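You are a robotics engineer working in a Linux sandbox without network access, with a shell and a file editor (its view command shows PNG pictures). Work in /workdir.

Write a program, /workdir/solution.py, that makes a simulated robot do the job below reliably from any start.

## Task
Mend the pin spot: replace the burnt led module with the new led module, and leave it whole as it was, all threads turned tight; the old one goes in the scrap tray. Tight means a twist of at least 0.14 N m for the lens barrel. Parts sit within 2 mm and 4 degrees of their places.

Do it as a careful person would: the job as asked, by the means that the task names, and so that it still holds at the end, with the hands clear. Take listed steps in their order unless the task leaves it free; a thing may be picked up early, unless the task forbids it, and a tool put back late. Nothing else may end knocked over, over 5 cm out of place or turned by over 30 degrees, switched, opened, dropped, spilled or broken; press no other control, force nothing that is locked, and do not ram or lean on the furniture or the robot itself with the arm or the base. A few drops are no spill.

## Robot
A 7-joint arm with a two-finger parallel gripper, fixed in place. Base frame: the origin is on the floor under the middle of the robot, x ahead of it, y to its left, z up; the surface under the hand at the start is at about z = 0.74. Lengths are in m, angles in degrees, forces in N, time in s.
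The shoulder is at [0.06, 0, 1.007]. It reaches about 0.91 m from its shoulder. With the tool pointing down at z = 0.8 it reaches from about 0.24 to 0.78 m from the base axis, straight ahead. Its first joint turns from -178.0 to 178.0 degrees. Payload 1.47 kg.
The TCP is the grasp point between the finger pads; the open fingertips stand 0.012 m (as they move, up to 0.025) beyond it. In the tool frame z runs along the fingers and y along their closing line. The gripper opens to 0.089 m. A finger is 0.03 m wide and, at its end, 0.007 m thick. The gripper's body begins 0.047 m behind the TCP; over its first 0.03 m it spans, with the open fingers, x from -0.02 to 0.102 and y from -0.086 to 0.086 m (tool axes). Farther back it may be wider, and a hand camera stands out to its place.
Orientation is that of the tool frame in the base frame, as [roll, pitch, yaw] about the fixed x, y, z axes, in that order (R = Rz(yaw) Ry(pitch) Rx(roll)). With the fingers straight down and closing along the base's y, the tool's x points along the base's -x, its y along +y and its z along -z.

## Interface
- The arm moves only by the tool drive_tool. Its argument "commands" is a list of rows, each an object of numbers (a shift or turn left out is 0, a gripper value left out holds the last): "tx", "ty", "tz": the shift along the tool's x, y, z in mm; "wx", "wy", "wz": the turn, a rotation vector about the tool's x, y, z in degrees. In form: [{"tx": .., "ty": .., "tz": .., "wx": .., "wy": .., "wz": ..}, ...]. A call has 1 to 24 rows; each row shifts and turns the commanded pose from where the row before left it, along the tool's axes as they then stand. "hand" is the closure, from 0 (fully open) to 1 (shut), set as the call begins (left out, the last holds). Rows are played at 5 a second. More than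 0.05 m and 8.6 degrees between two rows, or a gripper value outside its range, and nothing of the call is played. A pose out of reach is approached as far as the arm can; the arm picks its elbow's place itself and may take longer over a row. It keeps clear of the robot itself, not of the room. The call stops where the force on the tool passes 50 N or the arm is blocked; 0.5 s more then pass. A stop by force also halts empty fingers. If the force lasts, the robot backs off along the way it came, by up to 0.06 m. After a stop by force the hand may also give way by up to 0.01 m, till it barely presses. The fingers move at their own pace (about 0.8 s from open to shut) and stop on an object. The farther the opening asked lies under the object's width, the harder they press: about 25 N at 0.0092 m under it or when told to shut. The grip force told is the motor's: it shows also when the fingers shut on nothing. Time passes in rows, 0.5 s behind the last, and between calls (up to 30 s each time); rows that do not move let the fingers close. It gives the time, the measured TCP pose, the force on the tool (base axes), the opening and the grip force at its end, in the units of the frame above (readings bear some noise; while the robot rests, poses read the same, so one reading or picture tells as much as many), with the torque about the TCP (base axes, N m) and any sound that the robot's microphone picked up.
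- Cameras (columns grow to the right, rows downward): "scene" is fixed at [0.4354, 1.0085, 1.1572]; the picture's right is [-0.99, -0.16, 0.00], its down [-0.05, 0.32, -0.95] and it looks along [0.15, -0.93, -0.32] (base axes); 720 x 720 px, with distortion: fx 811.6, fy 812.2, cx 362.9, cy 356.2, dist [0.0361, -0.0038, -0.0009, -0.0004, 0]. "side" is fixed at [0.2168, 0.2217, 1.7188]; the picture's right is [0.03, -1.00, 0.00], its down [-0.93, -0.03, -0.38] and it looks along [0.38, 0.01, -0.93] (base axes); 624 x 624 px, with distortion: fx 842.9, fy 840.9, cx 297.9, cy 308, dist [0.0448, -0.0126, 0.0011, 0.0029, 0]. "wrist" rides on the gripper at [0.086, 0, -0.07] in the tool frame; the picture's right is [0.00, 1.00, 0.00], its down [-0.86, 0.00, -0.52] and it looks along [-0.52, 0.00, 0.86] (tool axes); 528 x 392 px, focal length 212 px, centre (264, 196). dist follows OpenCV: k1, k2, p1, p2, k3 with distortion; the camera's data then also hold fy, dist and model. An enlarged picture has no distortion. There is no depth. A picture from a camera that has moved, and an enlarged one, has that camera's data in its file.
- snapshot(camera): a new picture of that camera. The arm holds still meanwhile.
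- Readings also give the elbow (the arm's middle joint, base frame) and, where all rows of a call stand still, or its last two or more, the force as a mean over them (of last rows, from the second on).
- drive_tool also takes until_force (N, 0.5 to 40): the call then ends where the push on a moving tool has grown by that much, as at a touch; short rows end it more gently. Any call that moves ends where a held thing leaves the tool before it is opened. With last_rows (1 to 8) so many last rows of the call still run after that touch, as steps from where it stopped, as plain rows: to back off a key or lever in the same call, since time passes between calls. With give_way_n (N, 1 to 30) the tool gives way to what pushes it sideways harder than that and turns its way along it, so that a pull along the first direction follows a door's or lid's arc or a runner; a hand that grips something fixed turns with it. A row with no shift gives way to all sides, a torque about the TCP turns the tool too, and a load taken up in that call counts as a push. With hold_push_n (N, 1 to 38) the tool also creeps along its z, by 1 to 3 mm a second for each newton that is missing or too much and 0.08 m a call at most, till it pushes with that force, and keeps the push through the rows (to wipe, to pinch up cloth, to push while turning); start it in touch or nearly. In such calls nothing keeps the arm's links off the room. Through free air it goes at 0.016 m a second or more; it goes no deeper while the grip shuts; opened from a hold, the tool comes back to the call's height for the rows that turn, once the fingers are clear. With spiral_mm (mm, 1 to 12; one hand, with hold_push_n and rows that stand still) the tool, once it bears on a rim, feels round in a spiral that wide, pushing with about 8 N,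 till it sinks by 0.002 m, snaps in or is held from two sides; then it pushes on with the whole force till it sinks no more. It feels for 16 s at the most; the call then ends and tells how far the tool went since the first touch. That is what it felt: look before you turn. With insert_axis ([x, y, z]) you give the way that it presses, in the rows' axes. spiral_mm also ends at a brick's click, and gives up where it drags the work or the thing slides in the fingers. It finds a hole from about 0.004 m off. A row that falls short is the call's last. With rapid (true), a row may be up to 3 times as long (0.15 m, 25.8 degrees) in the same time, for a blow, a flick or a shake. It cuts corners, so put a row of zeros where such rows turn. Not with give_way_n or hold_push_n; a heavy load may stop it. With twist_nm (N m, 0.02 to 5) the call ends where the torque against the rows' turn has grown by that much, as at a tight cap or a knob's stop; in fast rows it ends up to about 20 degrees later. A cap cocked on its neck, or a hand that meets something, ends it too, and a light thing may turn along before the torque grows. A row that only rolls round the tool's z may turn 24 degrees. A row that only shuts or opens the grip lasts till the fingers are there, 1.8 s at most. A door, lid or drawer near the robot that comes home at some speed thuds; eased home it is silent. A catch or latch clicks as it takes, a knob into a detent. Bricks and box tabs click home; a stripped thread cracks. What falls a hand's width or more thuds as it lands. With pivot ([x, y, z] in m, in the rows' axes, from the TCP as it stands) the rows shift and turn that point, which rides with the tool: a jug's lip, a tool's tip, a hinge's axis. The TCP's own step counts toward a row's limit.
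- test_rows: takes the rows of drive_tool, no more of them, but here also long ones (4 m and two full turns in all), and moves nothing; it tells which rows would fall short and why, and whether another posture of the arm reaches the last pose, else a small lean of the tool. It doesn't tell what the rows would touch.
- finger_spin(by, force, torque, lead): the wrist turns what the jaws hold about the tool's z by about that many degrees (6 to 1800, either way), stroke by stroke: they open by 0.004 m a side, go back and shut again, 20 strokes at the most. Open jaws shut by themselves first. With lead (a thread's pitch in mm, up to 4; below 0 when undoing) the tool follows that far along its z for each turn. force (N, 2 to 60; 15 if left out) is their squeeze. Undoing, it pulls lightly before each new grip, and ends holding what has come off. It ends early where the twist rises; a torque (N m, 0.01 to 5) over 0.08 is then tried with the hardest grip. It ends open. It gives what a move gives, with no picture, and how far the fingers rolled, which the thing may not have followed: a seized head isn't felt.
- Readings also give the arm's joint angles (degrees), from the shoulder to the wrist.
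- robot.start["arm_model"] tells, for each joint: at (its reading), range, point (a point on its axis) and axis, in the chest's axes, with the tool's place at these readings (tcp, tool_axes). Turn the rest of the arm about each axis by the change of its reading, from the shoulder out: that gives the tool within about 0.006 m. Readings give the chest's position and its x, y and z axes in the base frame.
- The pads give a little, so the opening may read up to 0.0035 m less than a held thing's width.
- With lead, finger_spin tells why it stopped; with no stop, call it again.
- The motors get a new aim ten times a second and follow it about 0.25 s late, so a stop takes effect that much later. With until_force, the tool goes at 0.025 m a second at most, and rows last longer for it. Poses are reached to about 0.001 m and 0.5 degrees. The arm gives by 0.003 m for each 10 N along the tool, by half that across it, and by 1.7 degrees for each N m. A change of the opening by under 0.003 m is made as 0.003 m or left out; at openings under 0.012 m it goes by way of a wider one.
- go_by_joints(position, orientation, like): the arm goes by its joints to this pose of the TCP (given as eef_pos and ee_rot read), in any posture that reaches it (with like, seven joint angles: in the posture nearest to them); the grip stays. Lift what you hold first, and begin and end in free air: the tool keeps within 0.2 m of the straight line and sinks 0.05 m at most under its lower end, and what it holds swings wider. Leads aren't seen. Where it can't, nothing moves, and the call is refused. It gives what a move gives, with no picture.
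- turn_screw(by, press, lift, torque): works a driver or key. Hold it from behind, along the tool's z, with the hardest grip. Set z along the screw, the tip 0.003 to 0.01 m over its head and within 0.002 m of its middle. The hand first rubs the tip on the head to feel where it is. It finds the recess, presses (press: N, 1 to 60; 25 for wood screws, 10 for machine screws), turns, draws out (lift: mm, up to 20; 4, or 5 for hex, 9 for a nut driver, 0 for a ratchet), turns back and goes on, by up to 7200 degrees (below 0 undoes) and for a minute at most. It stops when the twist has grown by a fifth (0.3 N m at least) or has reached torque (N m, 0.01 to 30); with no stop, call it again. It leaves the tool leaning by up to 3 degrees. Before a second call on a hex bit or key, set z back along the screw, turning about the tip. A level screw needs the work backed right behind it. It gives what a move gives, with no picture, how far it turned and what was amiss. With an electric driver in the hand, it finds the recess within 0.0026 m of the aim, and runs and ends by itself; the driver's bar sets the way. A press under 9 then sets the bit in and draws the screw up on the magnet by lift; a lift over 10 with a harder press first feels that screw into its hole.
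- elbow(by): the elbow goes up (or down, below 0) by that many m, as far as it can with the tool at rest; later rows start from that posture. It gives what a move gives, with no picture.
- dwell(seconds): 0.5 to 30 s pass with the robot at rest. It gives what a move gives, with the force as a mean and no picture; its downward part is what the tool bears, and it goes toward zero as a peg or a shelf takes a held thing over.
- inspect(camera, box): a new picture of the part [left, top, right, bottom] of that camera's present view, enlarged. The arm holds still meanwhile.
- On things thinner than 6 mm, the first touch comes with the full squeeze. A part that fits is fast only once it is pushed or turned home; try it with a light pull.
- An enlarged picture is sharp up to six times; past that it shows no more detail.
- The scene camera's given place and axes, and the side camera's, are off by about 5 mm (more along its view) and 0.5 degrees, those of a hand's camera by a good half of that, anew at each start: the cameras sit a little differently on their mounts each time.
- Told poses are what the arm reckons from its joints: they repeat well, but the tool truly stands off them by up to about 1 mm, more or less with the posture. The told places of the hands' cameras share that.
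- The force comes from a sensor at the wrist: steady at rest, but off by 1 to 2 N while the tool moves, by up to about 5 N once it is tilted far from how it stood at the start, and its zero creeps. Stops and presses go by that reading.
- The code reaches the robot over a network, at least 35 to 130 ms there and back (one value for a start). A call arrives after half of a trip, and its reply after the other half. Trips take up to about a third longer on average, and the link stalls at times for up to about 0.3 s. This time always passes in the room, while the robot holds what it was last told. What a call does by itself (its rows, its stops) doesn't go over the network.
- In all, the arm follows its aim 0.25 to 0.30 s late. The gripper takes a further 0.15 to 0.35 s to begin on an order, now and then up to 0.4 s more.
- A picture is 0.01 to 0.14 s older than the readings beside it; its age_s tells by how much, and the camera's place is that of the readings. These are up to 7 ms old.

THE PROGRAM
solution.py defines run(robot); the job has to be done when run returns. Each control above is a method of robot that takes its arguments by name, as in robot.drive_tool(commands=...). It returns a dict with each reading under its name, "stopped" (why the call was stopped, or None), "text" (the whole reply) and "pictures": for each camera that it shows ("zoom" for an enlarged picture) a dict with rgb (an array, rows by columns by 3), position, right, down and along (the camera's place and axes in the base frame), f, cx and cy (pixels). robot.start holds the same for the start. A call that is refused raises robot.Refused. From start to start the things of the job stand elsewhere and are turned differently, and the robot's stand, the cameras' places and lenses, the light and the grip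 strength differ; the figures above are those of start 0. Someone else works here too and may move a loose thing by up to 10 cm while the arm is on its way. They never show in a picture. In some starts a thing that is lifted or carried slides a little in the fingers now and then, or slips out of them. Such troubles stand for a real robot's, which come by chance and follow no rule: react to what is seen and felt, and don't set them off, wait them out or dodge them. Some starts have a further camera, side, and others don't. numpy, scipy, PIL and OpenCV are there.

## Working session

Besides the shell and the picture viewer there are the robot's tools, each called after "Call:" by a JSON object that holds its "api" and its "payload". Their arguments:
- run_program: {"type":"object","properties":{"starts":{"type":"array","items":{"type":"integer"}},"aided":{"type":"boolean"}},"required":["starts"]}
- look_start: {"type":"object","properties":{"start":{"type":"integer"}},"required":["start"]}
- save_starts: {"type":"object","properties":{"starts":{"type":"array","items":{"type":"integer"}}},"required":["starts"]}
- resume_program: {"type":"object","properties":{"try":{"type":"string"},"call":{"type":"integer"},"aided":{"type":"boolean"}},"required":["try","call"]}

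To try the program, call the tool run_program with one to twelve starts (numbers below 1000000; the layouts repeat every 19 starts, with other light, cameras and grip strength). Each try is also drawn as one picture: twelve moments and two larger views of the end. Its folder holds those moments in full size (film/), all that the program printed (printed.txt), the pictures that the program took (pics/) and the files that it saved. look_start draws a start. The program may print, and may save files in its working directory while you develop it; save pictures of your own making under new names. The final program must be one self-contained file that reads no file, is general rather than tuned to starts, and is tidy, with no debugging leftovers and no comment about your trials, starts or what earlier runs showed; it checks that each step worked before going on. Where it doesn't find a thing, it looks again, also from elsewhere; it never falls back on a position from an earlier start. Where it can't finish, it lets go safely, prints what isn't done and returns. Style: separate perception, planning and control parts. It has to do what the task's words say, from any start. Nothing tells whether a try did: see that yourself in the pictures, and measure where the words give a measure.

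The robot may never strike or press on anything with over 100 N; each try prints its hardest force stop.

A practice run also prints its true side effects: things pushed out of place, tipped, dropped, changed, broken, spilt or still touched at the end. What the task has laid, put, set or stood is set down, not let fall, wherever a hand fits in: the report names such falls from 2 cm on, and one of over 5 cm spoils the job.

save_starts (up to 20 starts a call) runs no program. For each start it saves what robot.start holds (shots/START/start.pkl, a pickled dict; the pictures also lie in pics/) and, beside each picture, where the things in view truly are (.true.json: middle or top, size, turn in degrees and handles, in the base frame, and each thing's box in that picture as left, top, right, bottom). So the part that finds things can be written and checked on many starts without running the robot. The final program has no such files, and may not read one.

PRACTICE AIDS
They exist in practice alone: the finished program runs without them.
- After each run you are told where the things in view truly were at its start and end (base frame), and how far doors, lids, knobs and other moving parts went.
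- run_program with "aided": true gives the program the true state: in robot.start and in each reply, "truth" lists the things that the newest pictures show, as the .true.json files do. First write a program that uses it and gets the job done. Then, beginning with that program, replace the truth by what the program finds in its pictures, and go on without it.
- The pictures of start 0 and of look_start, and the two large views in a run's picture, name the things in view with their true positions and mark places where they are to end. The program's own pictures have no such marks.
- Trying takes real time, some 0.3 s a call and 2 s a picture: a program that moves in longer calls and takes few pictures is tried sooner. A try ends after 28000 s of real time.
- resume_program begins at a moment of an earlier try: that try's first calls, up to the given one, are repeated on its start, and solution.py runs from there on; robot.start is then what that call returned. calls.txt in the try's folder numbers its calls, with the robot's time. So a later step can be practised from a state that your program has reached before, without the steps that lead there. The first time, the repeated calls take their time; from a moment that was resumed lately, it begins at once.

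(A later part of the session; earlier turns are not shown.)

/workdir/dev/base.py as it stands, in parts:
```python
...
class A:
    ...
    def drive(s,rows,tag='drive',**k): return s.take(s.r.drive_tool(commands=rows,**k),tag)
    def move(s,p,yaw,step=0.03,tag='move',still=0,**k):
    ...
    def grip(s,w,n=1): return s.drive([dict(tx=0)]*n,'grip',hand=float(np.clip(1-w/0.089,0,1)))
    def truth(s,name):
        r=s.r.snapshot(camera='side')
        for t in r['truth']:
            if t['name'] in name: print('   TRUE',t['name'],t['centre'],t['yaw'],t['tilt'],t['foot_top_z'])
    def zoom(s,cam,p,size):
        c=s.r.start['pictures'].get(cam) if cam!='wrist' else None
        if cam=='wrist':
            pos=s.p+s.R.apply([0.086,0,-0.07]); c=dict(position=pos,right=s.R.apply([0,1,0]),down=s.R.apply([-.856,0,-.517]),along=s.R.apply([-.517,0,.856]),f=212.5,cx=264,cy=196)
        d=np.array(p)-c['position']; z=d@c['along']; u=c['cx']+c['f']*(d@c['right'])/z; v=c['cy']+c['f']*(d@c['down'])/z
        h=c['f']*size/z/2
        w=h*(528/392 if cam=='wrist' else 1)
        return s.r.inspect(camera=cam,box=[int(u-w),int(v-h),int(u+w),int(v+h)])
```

```bash
cd /workdir; grep -E "^(start|joints|drive|move|grip|spin|   TRUE) " runs/003_start0/printed.txt; ls runs/003_start0/pics/*.png; cat > dev/mont.py <<'EOF'
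import sys,cv2,numpy as np,os
# mont.py out cols cell files...
out,cols,cell=sys.argv[1],int(sys.argv[2]),int(sys.argv[3]); ims=[]
for f in sys.argv[4:]:
    im=cv2.imread(f); s=cell/max(im.shape[:2]); im=cv2.resize(im,None,fx=s,fy=s,interpolation=cv2.INTER_AREA)
    cv2.putText(im,f.split('/')[-3][:14]+' '+os.path.basename(f)[:3] if f.count('/')>1 else os.path.basename(f),(3,14),0,0.45,(0,255,255),1); ims.append(im)
H=max(i.shape[0] for i in ims)
ims=[cv2.copyMakeBorder(i,0,H-i.shape[0],0,cell-i.shape[1],0) for i in ims]
while len(ims)%cols: ims.append(ims[0]*0)
cv2.imwrite(out,np.vstack([np.hstack(ims[i:i+cols]) for i in range(0,len(ims),cols)]))
EOF
python3 dev/mont.py v/a.png 3 520 $(ls runs/003_start0/pics/*.png | grep -v -e side -e 000_ | head -6)
```

```text
start 0.0 [0.427, -0.0892, 1.0171] [180.0, 0.0, -179.9] F [0.0, 0.0, 0.0] T [0.0, 0.0, 0.0] w 0.0888 0.0 j7 131.6  
joints 5.4 [0.5503, 0.25, 0.9497] [-179.7, 0.0, 134.9] F [-0.2, 0.3, -0.1] T [-0.05, -0.03, 0.0] w 0.0888 0.0 j7 -102.7  
drive 6.7 [0.5503, 0.2498, 0.95] [-179.8, 0.0, 134.8] F [-0.3, 0.2, -0.1] T [-0.03, -0.03, 0.0] w 0.0888 0.1 j7 -102.6  ['mean force: [-0.25, 0.2, -0.11]']
drive 7.9 [0.5503, 0.2498, 0.9499] [-179.8, 0.0, 134.8] F [-0.2, 0.3, -0.2] T [-0.04, -0.03, 0.0] w 0.0888 0.0 j7 -102.6  ['mean force: [-0.26, 0.18, -0.09]']
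move 9.2 [0.5902, 0.3004, 0.9004] [-179.8, 0.0, 135.3] F [-0.3, 0.4, 0.2] T [-0.06, -0.06, 0.0] w 0.0888 0.1 j7 -97.9  
drive 10.4 [0.5898, 0.3002, 0.9005] [-179.9, 0.0, 135.3] F [0.1, 0.1, 0.1] T [-0.02, 0.01, 0.0] w 0.0888 0.1 j7 -97.9  ['mean force: [0.16, 0.08, 0.09]']
move 11.3 [0.5899, 0.2999, 0.8997] [179.4, -0.1, 134.7] F [-0.1, 0.3, -0.3] T [-0.05, -0.02, 0.0] w 0.0888 0.0 j7 -97.6  
move 12.1 [0.5898, 0.3002, 0.9003] [-179.9, 0.0, 135.3] F [0.1, 0.2, 0.0] T [-0.03, 0.01, -0.01] w 0.0888 0.0 j7 -97.9  
drive 13.0 [0.5898, 0.3001, 0.9004] [-179.9, 0.0, 135.3] F [0.2, -0.1, 0.2] T [0.02, 0.03, 0.0] w 0.0888 0.1 j7 -97.9  
drive 13.8 [0.5898, 0.3001, 0.9004] [-179.9, 0.0, 135.3] F [0.1, 0.1, 0.2] T [-0.02, 0.02, 0.0] w 0.0888 0.1 j7 -97.9  
drive 14.7 [0.5896, 0.3013, 0.9001] [-179.9, 0.0, 135.3] F [-0.1, 0.0, 0.1] T [0.01, -0.01, 0.0] w 0.0888 0.0 j7 -97.8  
drive 15.5 [0.5899, 0.3001, 0.9004] [-179.9, 0.0, 135.2] F [0.0, 0.2, 0.1] T [-0.04, 0.0, 0.0] w 0.0888 0.1 j7 -97.9  
move 17.3 [0.5892, 0.3001, 0.8294] [-179.9, 0.0, 135.3] F [-0.1, 0.3, 0.1] T [-0.05, -0.02, 0.0] w 0.0888 0.1 j7 -96.4  ['mean force: [0.18, 0.3, -0.28]']
grip 18.8 [0.5892, 0.3001, 0.8295] [-179.9, 0.0, 135.1] F [-0.1, 0.2, 0.1] T [-0.03, 0.0, 0.0] w 0.06 0.1 j7 -96.3  ['mean force: [-0.11, 0.17, 0.06]']
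grip 20.1 [0.5892, 0.3001, 0.8295] [-179.9, 0.0, 135.1] F [-0.1, 0.1, 0.0] T [-0.01, -0.01, 0.0] w 0.054 0.0 j7 -96.3  ['mean force: [-0.12, 0.15, 0.04]']
grip 21.5 [0.5896, 0.3005, 0.8297] [-180.0, 0.0, 135.1] F [0.3, 2.3, -0.2] T [0.02, -0.04, -0.03] w 0.052 19.5 j7 -96.3  ['mean force: [0.45, 1.3, -0.07]']
grip 22.9 [0.5896, 0.3005, 0.8297] [-180.0, 0.0, 135.1] F [0.3, 2.5, -0.1] T [0.0, -0.05, -0.02] w 0.052 24.4 j7 -96.3  ['mean force: [0.41, 2.62, -0.07]']
spin 57.5 [0.5899, 0.2999, 0.8322] [179.9, 0.4, 134.8] F [-0.2, 0.5, -0.2] T [-0.08, -0.03, 0.0] w 0.0656 0.1 j7 -94.5  ['mean force: [-0.15, 0.45, -0.06]', 'fingers rolled: -360.0', 'strokes: 3']
   TRUE lens barrel [0.59, 0.3, 0.821] -90.0 0 [0.793, 0.848]
   TRUE pin spot body [0.59, 0.3, 0.769] -90.0 0 [0.74, 0.798]
spin 92.1 [0.5892, 0.3006, 0.835] [179.5, 0.6, 134.7] F [-0.1, -0.4, 0.0] T [0.06, -0.02, 0.0] w 0.0656 0.1 j7 -93.5  ['mean force: [-0.02, -0.25, -0.11]', 'fingers rolled: -360.0', 'strokes: 3']
   TRUE lens barrel [0.59, 0.3, 0.823] -90.0 0 [0.795, 0.85]
   TRUE pin spot body [0.59, 0.3, 0.769] -90.0 0 [0.74, 0.798]
spin 127.3 [0.5892, 0.3005, 0.8384] [179.2, 0.7, 135.2] F [-0.2, 0.0, -0.2] T [-0.01, -0.03, 0.0] w 0.0656 0.1 j7 -93.5  ['mean force: [-0.28, 0.09, 0.01]', 'fingers rolled: -360.0', 'strokes: 3']
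   TRUE lens barrel [0.59, 0.3, 0.825] -89.0 0 [0.797, 0.852]
   TRUE pin spot body [0.59, 0.3, 0.769] -90.0 0 [0.74, 0.798]
spin 146.6 [0.589, 0.3005, 0.8445] [-179.3, 1.2, -144.9] F [-0.2, 0.2, -1.1] T [-0.03, -0.04, 0.0] w 0.052 24.9 j7 -166.9 it has come off its thread and is still held ['fingers rolled: -260.0', 'strokes: 2', 'stopped: it has come off its thread and is still held']
   TRUE lens barrel [0.589, 0.3, 0.83] 170.0 2 [0.801, 0.859]
   TRUE pin spot body [0.59, 0.3, 0.769] -90.0 0 [0.74, 0.798]
runs/003_start0/pics/000_scene.png
runs/003_start0/pics/000_side.png
runs/003_start0/pics/000_wrist.png
runs/003_start0/pics/015_zoom.png
runs/003_start0/pics/017_wrist.png
runs/003_start0/pics/023_wrist.png
runs/003_start0/pics/024_zoom.png
runs/003_start0/pics/027_side.png
runs/003_start0/pics/028_zoom.png
runs/003_start0/pics/031_side.png
runs/003_start0/pics/032_zoom.png
runs/003_start0/pics/035_side.png
runs/003_start0/pics/036_zoom.png
runs/003_start0/pics/039_side.png
runs/003_start0/pics/040_zoom.png
```

View /workdir/v/a.png

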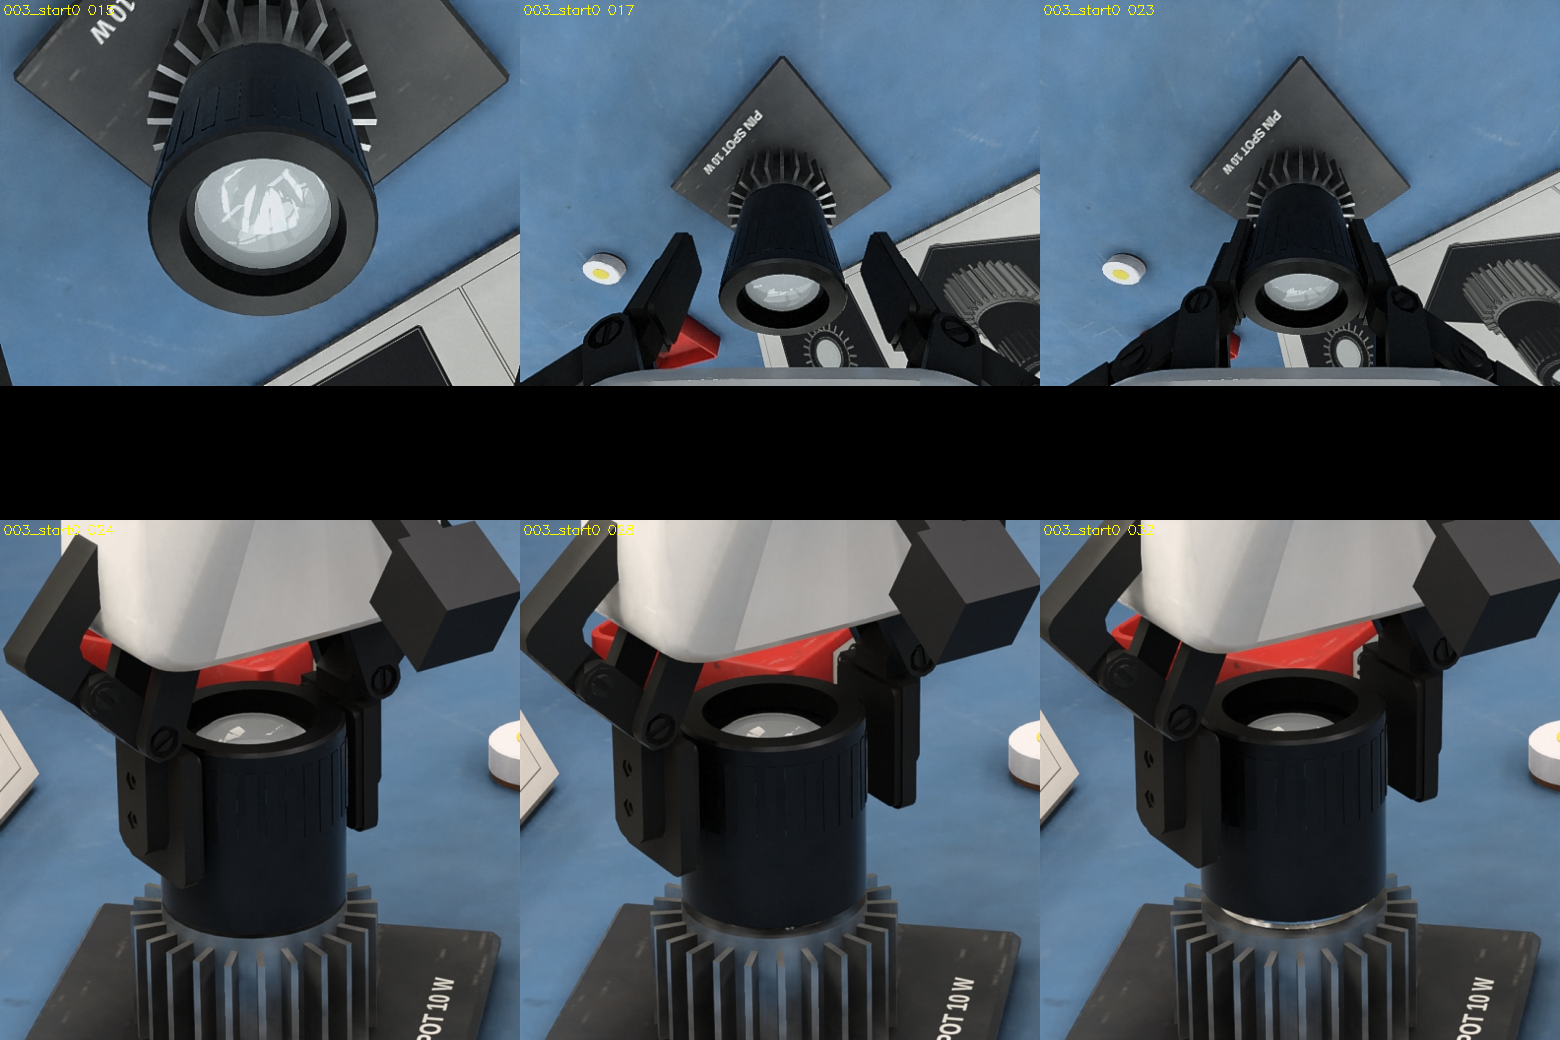

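```bash
cd /workdir; tail -5 runs/003_start0/calls.txt; cat dev/base.py - > solution.py <<'EOF'
def run(robot):
    a=A(robot)
    L=np.array([0.59,0.3,0])
    Z=lambda z:L+[0,0,z]
    def look(p,z,size=0.08,h=0.045):
        a.move([p[0],p[1],z+h],135,still=2); a.zoom('wrist',[p[0],p[1],z],size); a.zoom('scene',[p[0],p[1],z-0.01],0.1)
    def put(p,z0,name,w):
        a.move([p[0],p[1],a.p[2]],135)
        a.move([p[0],p[1],z0+0.008],135)
        a.zoom('scene',[p[0],p[1],z0-0.01],0.1)
        a.drive([dict(tz=2)]*10,until_force=3)
        a.drive([dict(tz=0)]*3)
        a.truth([name])
        a.grip(w); a.truth([name])
        a.move([p[0],p[1],0.9],135); a.grip(0.089)
    a.drive([dict(tz=-10)]*6)
    a.zoom('scene',Z(0.83),0.12)
    put([0.48,0.40],0.74+0.0435,'lens barrel',0.07)
    look([0.48,0.40],0.796)
    look(L,0.844)
    a.move(Z(0.851),135); a.grip(0.05);a.zoom('scene',Z(0.83),0.1); a.grip(0.03); a.zoom('scene',Z(0.83),0.1); a.zoom('wrist',Z(0.84),0.08)
    a.drive([dict(tz=-5)]*6); a.zoom('scene',Z(0.86),0.1); a.zoom('wrist',Z(0.87),0.08)
    put([0.42,0.30],0.74+0.027,'mounted lens',0.06)
    look([0.42,0.30],0.76)
    look(L,0.83)
    a.move(Z(0.83),135); a.grip(0.03); a.zoom('scene',Z(0.82),0.1); a.zoom('wrist',Z(0.82),0.08)
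    a.drive([dict(tz=-5)]*6); a.zoom('scene',Z(0.84),0.1); a.zoom('wrist',Z(0.85),0.08)
    put([0.45,0.2],0.74+0.026,'reflector cup',0.06)
    look([0.45,0.2],0.766)
    look(L,0.808)
    a.move(Z(0.823),135); a.grip(0.02); a.zoom('scene',Z(0.81),0.1); a.zoom('wrist',Z(0.80),0.08)
    a.drive([dict(tz=-5)]*6); a.zoom('scene',Z(0.82),0.1); a.zoom('wrist',Z(0.83),0.08)
    put([0.658,0.006],0.744+0.029,'burnt led module',0.046)
    look([0.658,0.006],0.758)
    a.move([0.6,0.15,0.9],135)
    look(L,0.798)
EOF
```

```text
28 127.4 s snapshot
29 127.5 s inspect
30 146.6 s finger_spin
31 146.7 s snapshot
32 146.8 s inspect
```

Call:
{"api": "resume_program", "payload": {"try": "003_start0", "call": 30, "aided": true}}

```text
start 0: the program crashed; ended at 149 s after 1 calls; force stops 0; side effects: ps barrel is still touched; picture: runs/004_start0/film.png
truly, at the start (base frame, m): new led module middle [0.529, 0.096, 0.747], turned -49.0 degrees; reflector cup middle [0.59, 0.3, 0.817], turned -90.0 degrees; mounted lens middle [0.59, 0.3, 0.834], turned -90.0 degrees; lens barrel middle [0.59, 0.3, 0.819], turned -90.0 degrees; burnt led module middle [0.59, 0.3, 0.801], turned -90.0 degrees; scrap top [0.658, 0.006, 0.744], turned -106.0 degrees; scrap tray middle [0.658, 0.006, 0.752], turned -106.0 degrees
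truly, at the end (base frame, m): new led module middle [0.529, 0.096, 0.747], turned -49.0 degrees; reflector cup middle [0.59, 0.3, 0.817], turned -90.0 degrees; mounted lens middle [0.59, 0.3, 0.834], turned -90.0 degrees; lens barrel middle [0.587, 0.3, 0.891], turned 170.0 degrees; burnt led module middle [0.59, 0.3, 0.801], turned -90.0 degrees; scrap top [0.658, 0.006, 0.744], turned -106.0 degrees; pin spot body middle [0.59, 0.3, 0.769], turned -90.0 degrees; pin spot leaflet middle [0.816, 0.338, 0.873], turned -94.0 degrees; scrap tray middle [0.658, 0.006, 0.752], turned -106.0 degrees
start 146.6 [0.5892, 0.3006, 0.8444] [-179.3, 1.2, -144.9] F [-0.2, 0.2, -1.1] T [-0.03, -0.04, 0.0] w 0.052 24.7 j7 -166.9 it has come off its thread and is still held ['fingers rolled: -260.0', 'strokes: 2', 'stopped: it has come off its thread and is still held']
drive 148.5 [0.5876, 0.3004, 0.9048] [-179.3, 1.2, -144.9] F [-0.1, 0.0, -0.7] T [-0.02, -0.02, 0.0] w 0.052 24.6 j7 -169.0  
Traceback (most recent call last):
  File "solution.py", line 53, in run
    a.zoom('scene',Z(0.83),0.12)
    ~~~~~~^^^^^^^^^^^^^^^^^^^^^^
  File "solution.py", line 33, in zoom
    d=np.array(p)-c['position']; z=d@c['along']; u=c['cx']+c['f']*(d@c['right'])/z; v=c['cy']+c['f']*(d@c['down'])/z
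                  ~^^^^^^^^^^^^
TypeError: 'NoneType' object is not subscriptable
```

```bash
cd /workdir; python3 - <<'EOF'
for f in ('dev/base.py','solution.py'):
    s=open(f).read()
    s=s.replace("c=s.r.start['pictures'].get(cam) if cam!='wrist' else None","""if not hasattr(s,'cams'): s.cams=dict(s.r.start['pictures'])
        if cam!='wrist' and cam not in s.cams: s.cams[cam]=s.r.snapshot(camera=cam)['pictures'][cam]
        c=s.cams.get(cam)""")
    open(f,'w').write(s)
EOF
```

```text
(no output)
```

Call:
{"api": "resume_program", "payload": {"try": "003_start0", "call": 30, "aided": true}}

```text
start 0: the program ran to its end; ended at 231 s after 91 calls; force stops 0; side effects: none; picture: runs/005_start0/film.png
truly, at the start (base frame, m): new led module middle [0.529, 0.096, 0.747], turned -49.0 degrees; reflector cup middle [0.59, 0.3, 0.817], turned -90.0 degrees; mounted lens middle [0.59, 0.3, 0.834], turned -90.0 degrees; lens barrel middle [0.59, 0.3, 0.819], turned -90.0 degrees; burnt led module middle [0.59, 0.3, 0.801], turned -90.0 degrees; scrap top [0.658, 0.006, 0.744], turned -106.0 degrees; scrap tray middle [0.658, 0.006, 0.752], turned -106.0 degrees
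truly, at the end (base frame, m): new led module middle [0.529, 0.096, 0.747], turned -49.0 degrees; reflector cup middle [0.451, 0.201, 0.753], turned -90.0 degrees; mounted lens middle [0.42, 0.3, 0.75], turned -90.0 degrees; lens barrel middle [0.48, 0.4, 0.768], turned 90.0 degrees; burnt led module middle [0.658, 0.005, 0.751], turned -90.0 degrees; scrap top [0.658, 0.006, 0.744], turned -106.0 degrees; pin spot body middle [0.59, 0.3, 0.769], turned -90.0 degrees; pin spot leaflet middle [0.816, 0.338, 0.873], turned -94.0 degrees; scrap tray middle [0.658, 0.006, 0.752], turned -106.0 degrees
 0.0, 0.1] T [-0.01, 0.0, 0.01] w 0.0888 0.1 j7 -100.7  ['mean force: [-0.02, 0.16, -0.4]']
move 207.2 [0.5906, 0.2994, 0.8526] [-179.7, 0.1, 134.7] F [-0.3, -0.1, -0.2] T [-0.01, -0.04, 0.0] w 0.0888 0.0 j7 -93.2  ['mean force: [0.0, -0.14, -0.16]']
move 208.5 [0.5904, 0.3007, 0.8229] [179.9, -0.2, 135.2] F [0.0, 0.4, 0.2] T [-0.05, 0.0, 0.01] w 0.0888 0.1 j7 -93.0  
grip 210.1 [0.5904, 0.3004, 0.8232] [179.9, -0.2, 135.2] F [-0.5, -0.1, 0.5] T [-0.07, 0.0, 0.01] w 0.036 24.8 j7 -93.0  ['mean force: [-0.24, 0.13, 0.28]']
drive 212.2 [0.5909, 0.2997, 0.8536] [179.9, -0.1, 135.2] F [-0.2, 0.3, -0.2] T [-0.05, -0.03, 0.01] w 0.036 25.1 j7 -93.9  
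move 215.2 [0.6578, 0.0065, 0.8524] [179.9, -0.2, 135.2] F [-0.6, 0.4, -0.4] T [-0.06, -0.1, 0.01] w 0.036 24.6 j7 -124.7  
move 216.4 [0.6583, 0.0054, 0.7816] [180.0, 0.3, 134.9] F [-0.7, 0.0, -0.4] T [-0.01, -0.1, 0.01] w 0.036 25.3 j7 -122.2  
drive 218.3 [0.6581, 0.0055, 0.7736] [180.0, 0.3, 134.9] F [-0.1, 0.2, 0.4] T [-0.03, -0.03, 0.0] w 0.036 25.1 j7 -122.0 stopped in row 6: the force on the tool changed by as much as was asked; the commanded pose now lies on the row's line, as far along as the tool got ["stopped in row 6: the force on the tool changed by as much as was asked; the commanded pose now lies on the row's line, as far along as the tool got"]
drive 219.6 [0.658, 0.0055, 0.7736] [180.0, 0.3, 134.9] F [-0.3, 0.3, -0.1] T [-0.06, -0.02, 0.0] w 0.036 24.8 j7 -122.0  ['mean force: [-0.23, 0.13, 0.04]']
   TRUE burnt led module [0.658, 0.005, 0.751] -90.0 0 [0.744, 0.758]
grip 220.9 [0.6581, 0.0054, 0.7737] [180.0, 0.3, 134.9] F [-0.4, 0.0, -0.2] T [-0.02, -0.06, 0.01] w 0.0456 0.0 j7 -122.0  ['mean force: [-0.33, 0.15, -0.04]']
   TRUE burnt led module [0.658, 0.005, 0.751] -90.0 0 [0.744, 0.758]
move 222.7 [0.6577, 0.006, 0.9001] [-180.0, -0.3, 134.9] F [-0.7, 0.1, -0.3] T [-0.02, -0.1, 0.0] w 0.0456 0.0 j7 -125.5  
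grip 224.3 [0.6579, 0.006, 0.8998] [-180.0, -0.3, 134.9] F [-0.6, 0.5, -0.2] T [-0.09, -0.09, 0.01] w 0.0888 0.1 j7 -125.5  ['mean force: [-0.65, 0.25, -0.2]']
move 226.2 [0.658, 0.0058, 0.8031] [180.0, 0.3, 134.8] F [-0.1, 0.1, 0.1] T [-0.03, -0.01, 0.01] w 0.0888 0.1 j7 -122.7  ['mean force: [0.01, 0.13, -0.35]']
move 228.4 [0.6001, 0.1498, 0.9] [-180.0, -0.2, 135.3] F [-0.2, 0.2, 0.2] T [-0.05, -0.03, 0.0] w 0.0888 0.0 j7 -110.9  
move 230.7 [0.5907, 0.3001, 0.843] [179.8, -0.1, 134.7] F [-0.2, 0.2, -0.2] T [-0.04, -0.03, 0.0] w 0.0888 0.2 j7 -93.0  ['mean force: [-0.39, 0.56, -0.27]']
```

```bash
cd /workdir; cut -c1-210 runs/005_start0/printed.txt | head -52; F=($(ls runs/005_start0/pics/*zoom.png)); echo ${#F[@]}; python3 dev/mont.py v/a.png 5 390 ${F[@]:0:15}; python3 dev/mont.py v/b.png 5 390 ${F[@]:15:20}
```

```text
start 146.6 [0.5892, 0.3006, 0.8444] [-179.3, 1.2, -144.9] F [-0.2, 0.2, -1.1] T [-0.03, -0.04, 0.0] w 0.052 24.7 j7 -166.9 it has come off its thread and is still held ['fingers rolled: -260.0', 'strokes: 2', 
drive 148.5 [0.5876, 0.3004, 0.9048] [-179.3, 1.2, -144.9] F [-0.1, 0.0, -0.7] T [-0.02, -0.02, 0.0] w 0.052 24.6 j7 -169.0  
move 151.7 [0.4801, 0.3993, 0.9052] [179.9, -0.3, 135.3] F [-0.3, 0.0, -0.8] T [-0.02, -0.04, 0.0] w 0.052 25.0 j7 -81.0  
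move 153.2 [0.4803, 0.4, 0.7918] [-179.9, 0.1, 134.9] F [0.2, 0.3, -0.5] T [-0.05, 0.02, -0.01] w 0.052 25.0 j7 -76.3  
drive 155.4 [0.48, 0.3996, 0.782] [-179.9, 0.0, 134.8] F [-0.3, 0.1, -0.4] T [-0.02, -0.04, 0.01] w 0.052 24.6 j7 -76.0 stopped in row 7: the force on the tool changed by as much as was asked; the commanded pos
drive 156.7 [0.4801, 0.3996, 0.782] [-179.9, 0.0, 134.9] F [-0.1, 0.3, -0.3] T [-0.04, -0.01, 0.0] w 0.052 25.2 j7 -76.0  ['mean force: [-0.2, 0.12, -0.17]']
   TRUE lens barrel [0.48, 0.401, 0.768] 90.0 1 [0.74, 0.796]
grip 158.1 [0.4801, 0.3996, 0.782] [-179.9, 0.0, 134.9] F [-0.1, -0.1, -0.1] T [0.0, -0.02, 0.0] w 0.0696 0.1 j7 -76.0  ['mean force: [-0.2, 0.19, -0.22]']
   TRUE lens barrel [0.48, 0.4, 0.768] 90.0 0 [0.74, 0.795]
move 159.6 [0.4792, 0.4005, 0.9001] [-179.9, 0.0, 134.8] F [-0.1, -0.7, -0.1] T [0.09, -0.03, 0.01] w 0.0696 0.1 j7 -80.0  
grip 160.8 [0.4794, 0.4006, 0.9002] [-179.9, 0.0, 134.8] F [-0.1, -0.4, -0.1] T [0.05, 0.0, 0.0] w 0.0888 0.0 j7 -80.1  ['mean force: [-0.16, -0.21, -0.04]']
move 162.3 [0.48, 0.3996, 0.8407] [179.9, 0.3, 135.3] F [-0.1, 0.2, -0.1] T [-0.04, -0.02, 0.01] w 0.0888 0.1 j7 -78.4  ['mean force: [-0.12, 0.52, -0.44]']
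move 164.7 [0.5896, 0.3002, 0.8889] [-179.7, 0.0, 134.9] F [-0.2, 0.2, 0.0] T [-0.05, -0.02, 0.0] w 0.0888 0.0 j7 -94.5  ['mean force: [0.05, -0.09, 0.31]']
move 166.0 [0.5897, 0.3003, 0.8506] [179.8, -0.2, 134.9] F [-0.6, -0.4, -0.1] T [0.04, -0.08, 0.01] w 0.0888 0.1 j7 -93.7  
grip 167.4 [0.5898, 0.3003, 0.8508] [179.8, -0.2, 134.9] F [-0.6, -0.3, 0.1] T [0.03, -0.09, 0.0] w 0.0496 0.1 j7 -93.7  ['mean force: [-0.47, -0.21, -0.08]']
grip 168.8 [0.5898, 0.3003, 0.851] [179.8, -0.2, 134.9] F [-0.5, -0.2, 0.3] T [0.0, -0.05, 0.01] w 0.044 24.9 j7 -93.7  ['mean force: [-0.51, -0.24, 0.11]']
drive 170.8 [0.5905, 0.3006, 0.8812] [179.8, -0.2, 134.9] F [-0.4, -0.2, 0.0] T [0.02, -0.05, 0.0] w 0.044 25.2 j7 -94.5  
move 173.0 [0.4197, 0.2992, 0.8809] [-179.9, 0.2, 135.0] F [-0.2, 0.1, 0.0] T [-0.02, -0.03, 0.01] w 0.044 24.4 j7 -90.6  
move 174.4 [0.4201, 0.3003, 0.7751] [179.7, 0.0, 135.1] F [-0.4, 0.0, -0.2] T [-0.02, -0.06, 0.01] w 0.044 24.6 j7 -80.7  
drive 176.2 [0.4202, 0.2999, 0.7672] [179.8, -0.1, 135.1] F [-0.4, 0.4, 0.4] T [-0.05, -0.06, 0.01] w 0.044 25.2 j7 -80.0 stopped in row 6: the force on the tool changed by as much as was asked; the commanded p
drive 177.5 [0.4199, 0.3005, 0.7673] [179.8, -0.1, 135.0] F [-0.3, 0.5, 0.0] T [-0.06, -0.03, 0.0] w 0.044 24.8 j7 -79.9  ['mean force: [-0.3, 0.46, 0.05]']
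   TRUE mounted lens [0.42, 0.301, 0.75] -90.0 0 [0.74, 0.76]
grip 178.9 [0.4199, 0.3004, 0.7673] [179.8, 0.0, 135.0] F [0.0, 0.4, -0.2] T [-0.07, 0.0, 0.01] w 0.0596 0.0 j7 -79.9  ['mean force: [-0.3, 0.44, -0.05]']
   TRUE mounted lens [0.42, 0.3, 0.75] -90.0 0 [0.74, 0.76]
move 180.6 [0.4199, 0.2999, 0.8996] [179.7, -0.1, 135.0] F [-0.6, 0.5, -0.3] T [-0.09, -0.08, 0.0] w 0.0596 0.1 j7 -92.1  
grip 182.1 [0.4201, 0.3001, 0.8997] [-179.9, -0.3, 135.0] F [-0.4, -0.1, -0.3] T [0.0, -0.05, 0.0] w 0.0884 0.0 j7 -92.2  ['mean force: [-0.55, 0.02, -0.3]']
move 183.9 [0.4204, 0.2999, 0.8049] [179.9, -0.1, 135.1] F [-0.2, 0.1, -0.1] T [-0.03, -0.02, 0.01] w 0.0884 0.1 j7 -83.8  ['mean force: [-0.04, 0.32, -0.44]']
move 186.6 [0.5897, 0.3, 0.8751] [-179.9, 0.4, 135.1] F [-0.6, 0.3, 0.0] T [-0.07, -0.08, 0.0] w 0.0884 0.1 j7 -94.0  ['mean force: [-0.15, 0.02, 0.24]']
move 187.8 [0.5899, 0.3006, 0.8303] [-180.0, -0.3, 135.1] F [-0.4, 0.5, -0.3] T [-0.08, -0.06, 0.0] w 0.0884 0.2 j7 -93.2  
grip 189.9 [0.5898, 0.3002, 0.83] [-180.0, -0.3, 135.1] F [-0.4, 0.2, -0.2] T [-0.04, -0.05, 0.01] w 0.0423 24.9 j7 -93.2  ['mean force: [-0.31, 0.34, -0.26]']
drive 191.9 [0.5898, 0.2993, 0.8598] [-180.0, -0.3, 135.1] F [-0.5, 0.2, -0.5] T [-0.05, -0.07, 0.0] w 0.0423 25.3 j7 -94.1  
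move 194.1 [0.4493, 0.2004, 0.8595] [-179.9, 0.2, 134.6] F [-0.3, 0.2, -0.2] T [-0.05, -0.04, 0.01] w 0.0423 25.1 j7 -104.8  
move 195.4 [0.4505, 0.2009, 0.7748] [179.9, -0.2, 135.1] F [-0.3, -0.2, -0.1] T [0.01, -0.03, 0.01] w 0.0423 24.4 j7 -96.3  
drive 197.3 [0.4508, 0.201, 0.7664] [179.9, -0.2, 135.1] F [-0.7, 0.4, 0.2] T [-0.08, -0.09, 0.0] w 0.0423 24.8 j7 -95.2 stopped in row 6: the force on the tool changed by as much as was asked; the commanded po
drive 198.6 [0.4507, 0.201, 0.7664] [179.9, -0.2, 135.1] F [-0.5, 0.4, 0.1] T [-0.06, -0.1, 0.01] w 0.0423 24.5 j7 -95.2  ['mean force: [-0.5, 0.36, 0.11]']
   TRUE reflector cup [0.451, 0.201, 0.753] -90.0 0 [0.74, 0.766]
grip 199.9 [0.4507, 0.201, 0.7663] [179.9, -0.2, 135.1] F [-0.7, 0.2, 0.0] T [-0.05, -0.1, 0.01] w 0.06 0.0 j7 -95.2  ['mean force: [-0.64, 0.33, -0.03]']
   TRUE reflector cup [0.451, 0.201, 0.753] -90.0 0 [0.74, 0.766]
move 201.7 [0.4494, 0.2, 0.9004] [179.9, 0.4, 135.1] F [-0.1, 0.1, 0.0] T [-0.03, -0.01, -0.01] w 0.06 0.0 j7 -108.6  
grip 203.1 [0.4494, 0.2, 0.9001] [180.0, 0.3, 135.1] F [-0.2, 0.0, -0.3] T [-0.01, -0.03, 0.0] w 0.0888 0.0 j7 -108.5  ['mean force: [-0.12, -0.03, -0.35]']
move 204.8 [0.4494, 0.2008, 0.8108] [179.9, -0.2, 135.1] F [0.0, 0.0, 0.1] T [-0.01, 0.0, 0.01] w 0.0888 0.1 j7 -100.7  ['mean force: [-0.02, 0.16, -0.4]']
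move 207.2 [0.5906, 0.2994, 0.8526] [-179.7, 0.1, 134.7] F [-0.3, -0.1, -0.2] T [-0.01, -0.04, 0.0] w 0.0888 0.0 j7 -93.2  ['mean force: [0.0, -0.14, -0.16]']
move 208.5 [0.5904, 0.3007, 0.8229] [179.9, -0.2, 135.2] F [0.0, 0.4, 0.2] T [-0.05, 0.0, 0.01] w 0.0888 0.1 j7 -93.0  
grip 210.1 [0.5904, 0.3004, 0.8232] [179.9, -0.2, 135.2] F [-0.5, -0.1, 0.5] T [-0.07, 0.0, 0.01] w 0.036 24.8 j7 -93.0  ['mean force: [-0.24, 0.13, 0.28]']
drive 212.2 [0.5909, 0.2997, 0.8536] [179.9, -0.1, 135.2] F [-0.2, 0.3, -0.2] T [-0.05, -0.03, 0.01] w 0.036 25.1 j7 -93.9  
move 215.2 [0.6578, 0.0065, 0.8524] [179.9, -0.2, 135.2] F [-0.6, 0.4, -0.4] T [-0.06, -0.1, 0.01] w 0.036 24.6 j7 -124.7  
move 216.4 [0.6583, 0.0054, 0.7816] [180.0, 0.3, 134.9] F [-0.7, 0.0, -0.4] T [-0.01, -0.1, 0.01] w 0.036 25.3 j7 -122.2  
drive 218.3 [0.6581, 0.0055, 0.7736] [180.0, 0.3, 134.9] F [-0.1, 0.2, 0.4] T [-0.03, -0.03, 0.0] w 0.036 25.1 j7 -122.0 stopped in row 6: the force on the tool changed by as much as was asked; the commanded po
drive 219.6 [0.658, 0.0055, 0.7736] [180.0, 0.3, 134.9] F [-0.3, 0.3, -0.1] T [-0.06, -0.02, 0.0] w 0.036 24.8 j7 -122.0  ['mean force: [-0.23, 0.13, 0.04]']
   TRUE burnt led module [0.658, 0.005, 0.751] -90.0 0 [0.744, 0.758]
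grip 220.9 [0.6581, 0.0054, 0.7737] [180.0, 0.3, 134.9] F [-0.4, 0.0, -0.2] T [-0.02, -0.06, 0.01] w 0.0456 0.0 j7 -122.0  ['mean force: [-0.33, 0.15, -0.04]']
   TRUE burnt led module [0.658, 0.005, 0.751] -90.0 0 [0.744, 0.758]
34
```

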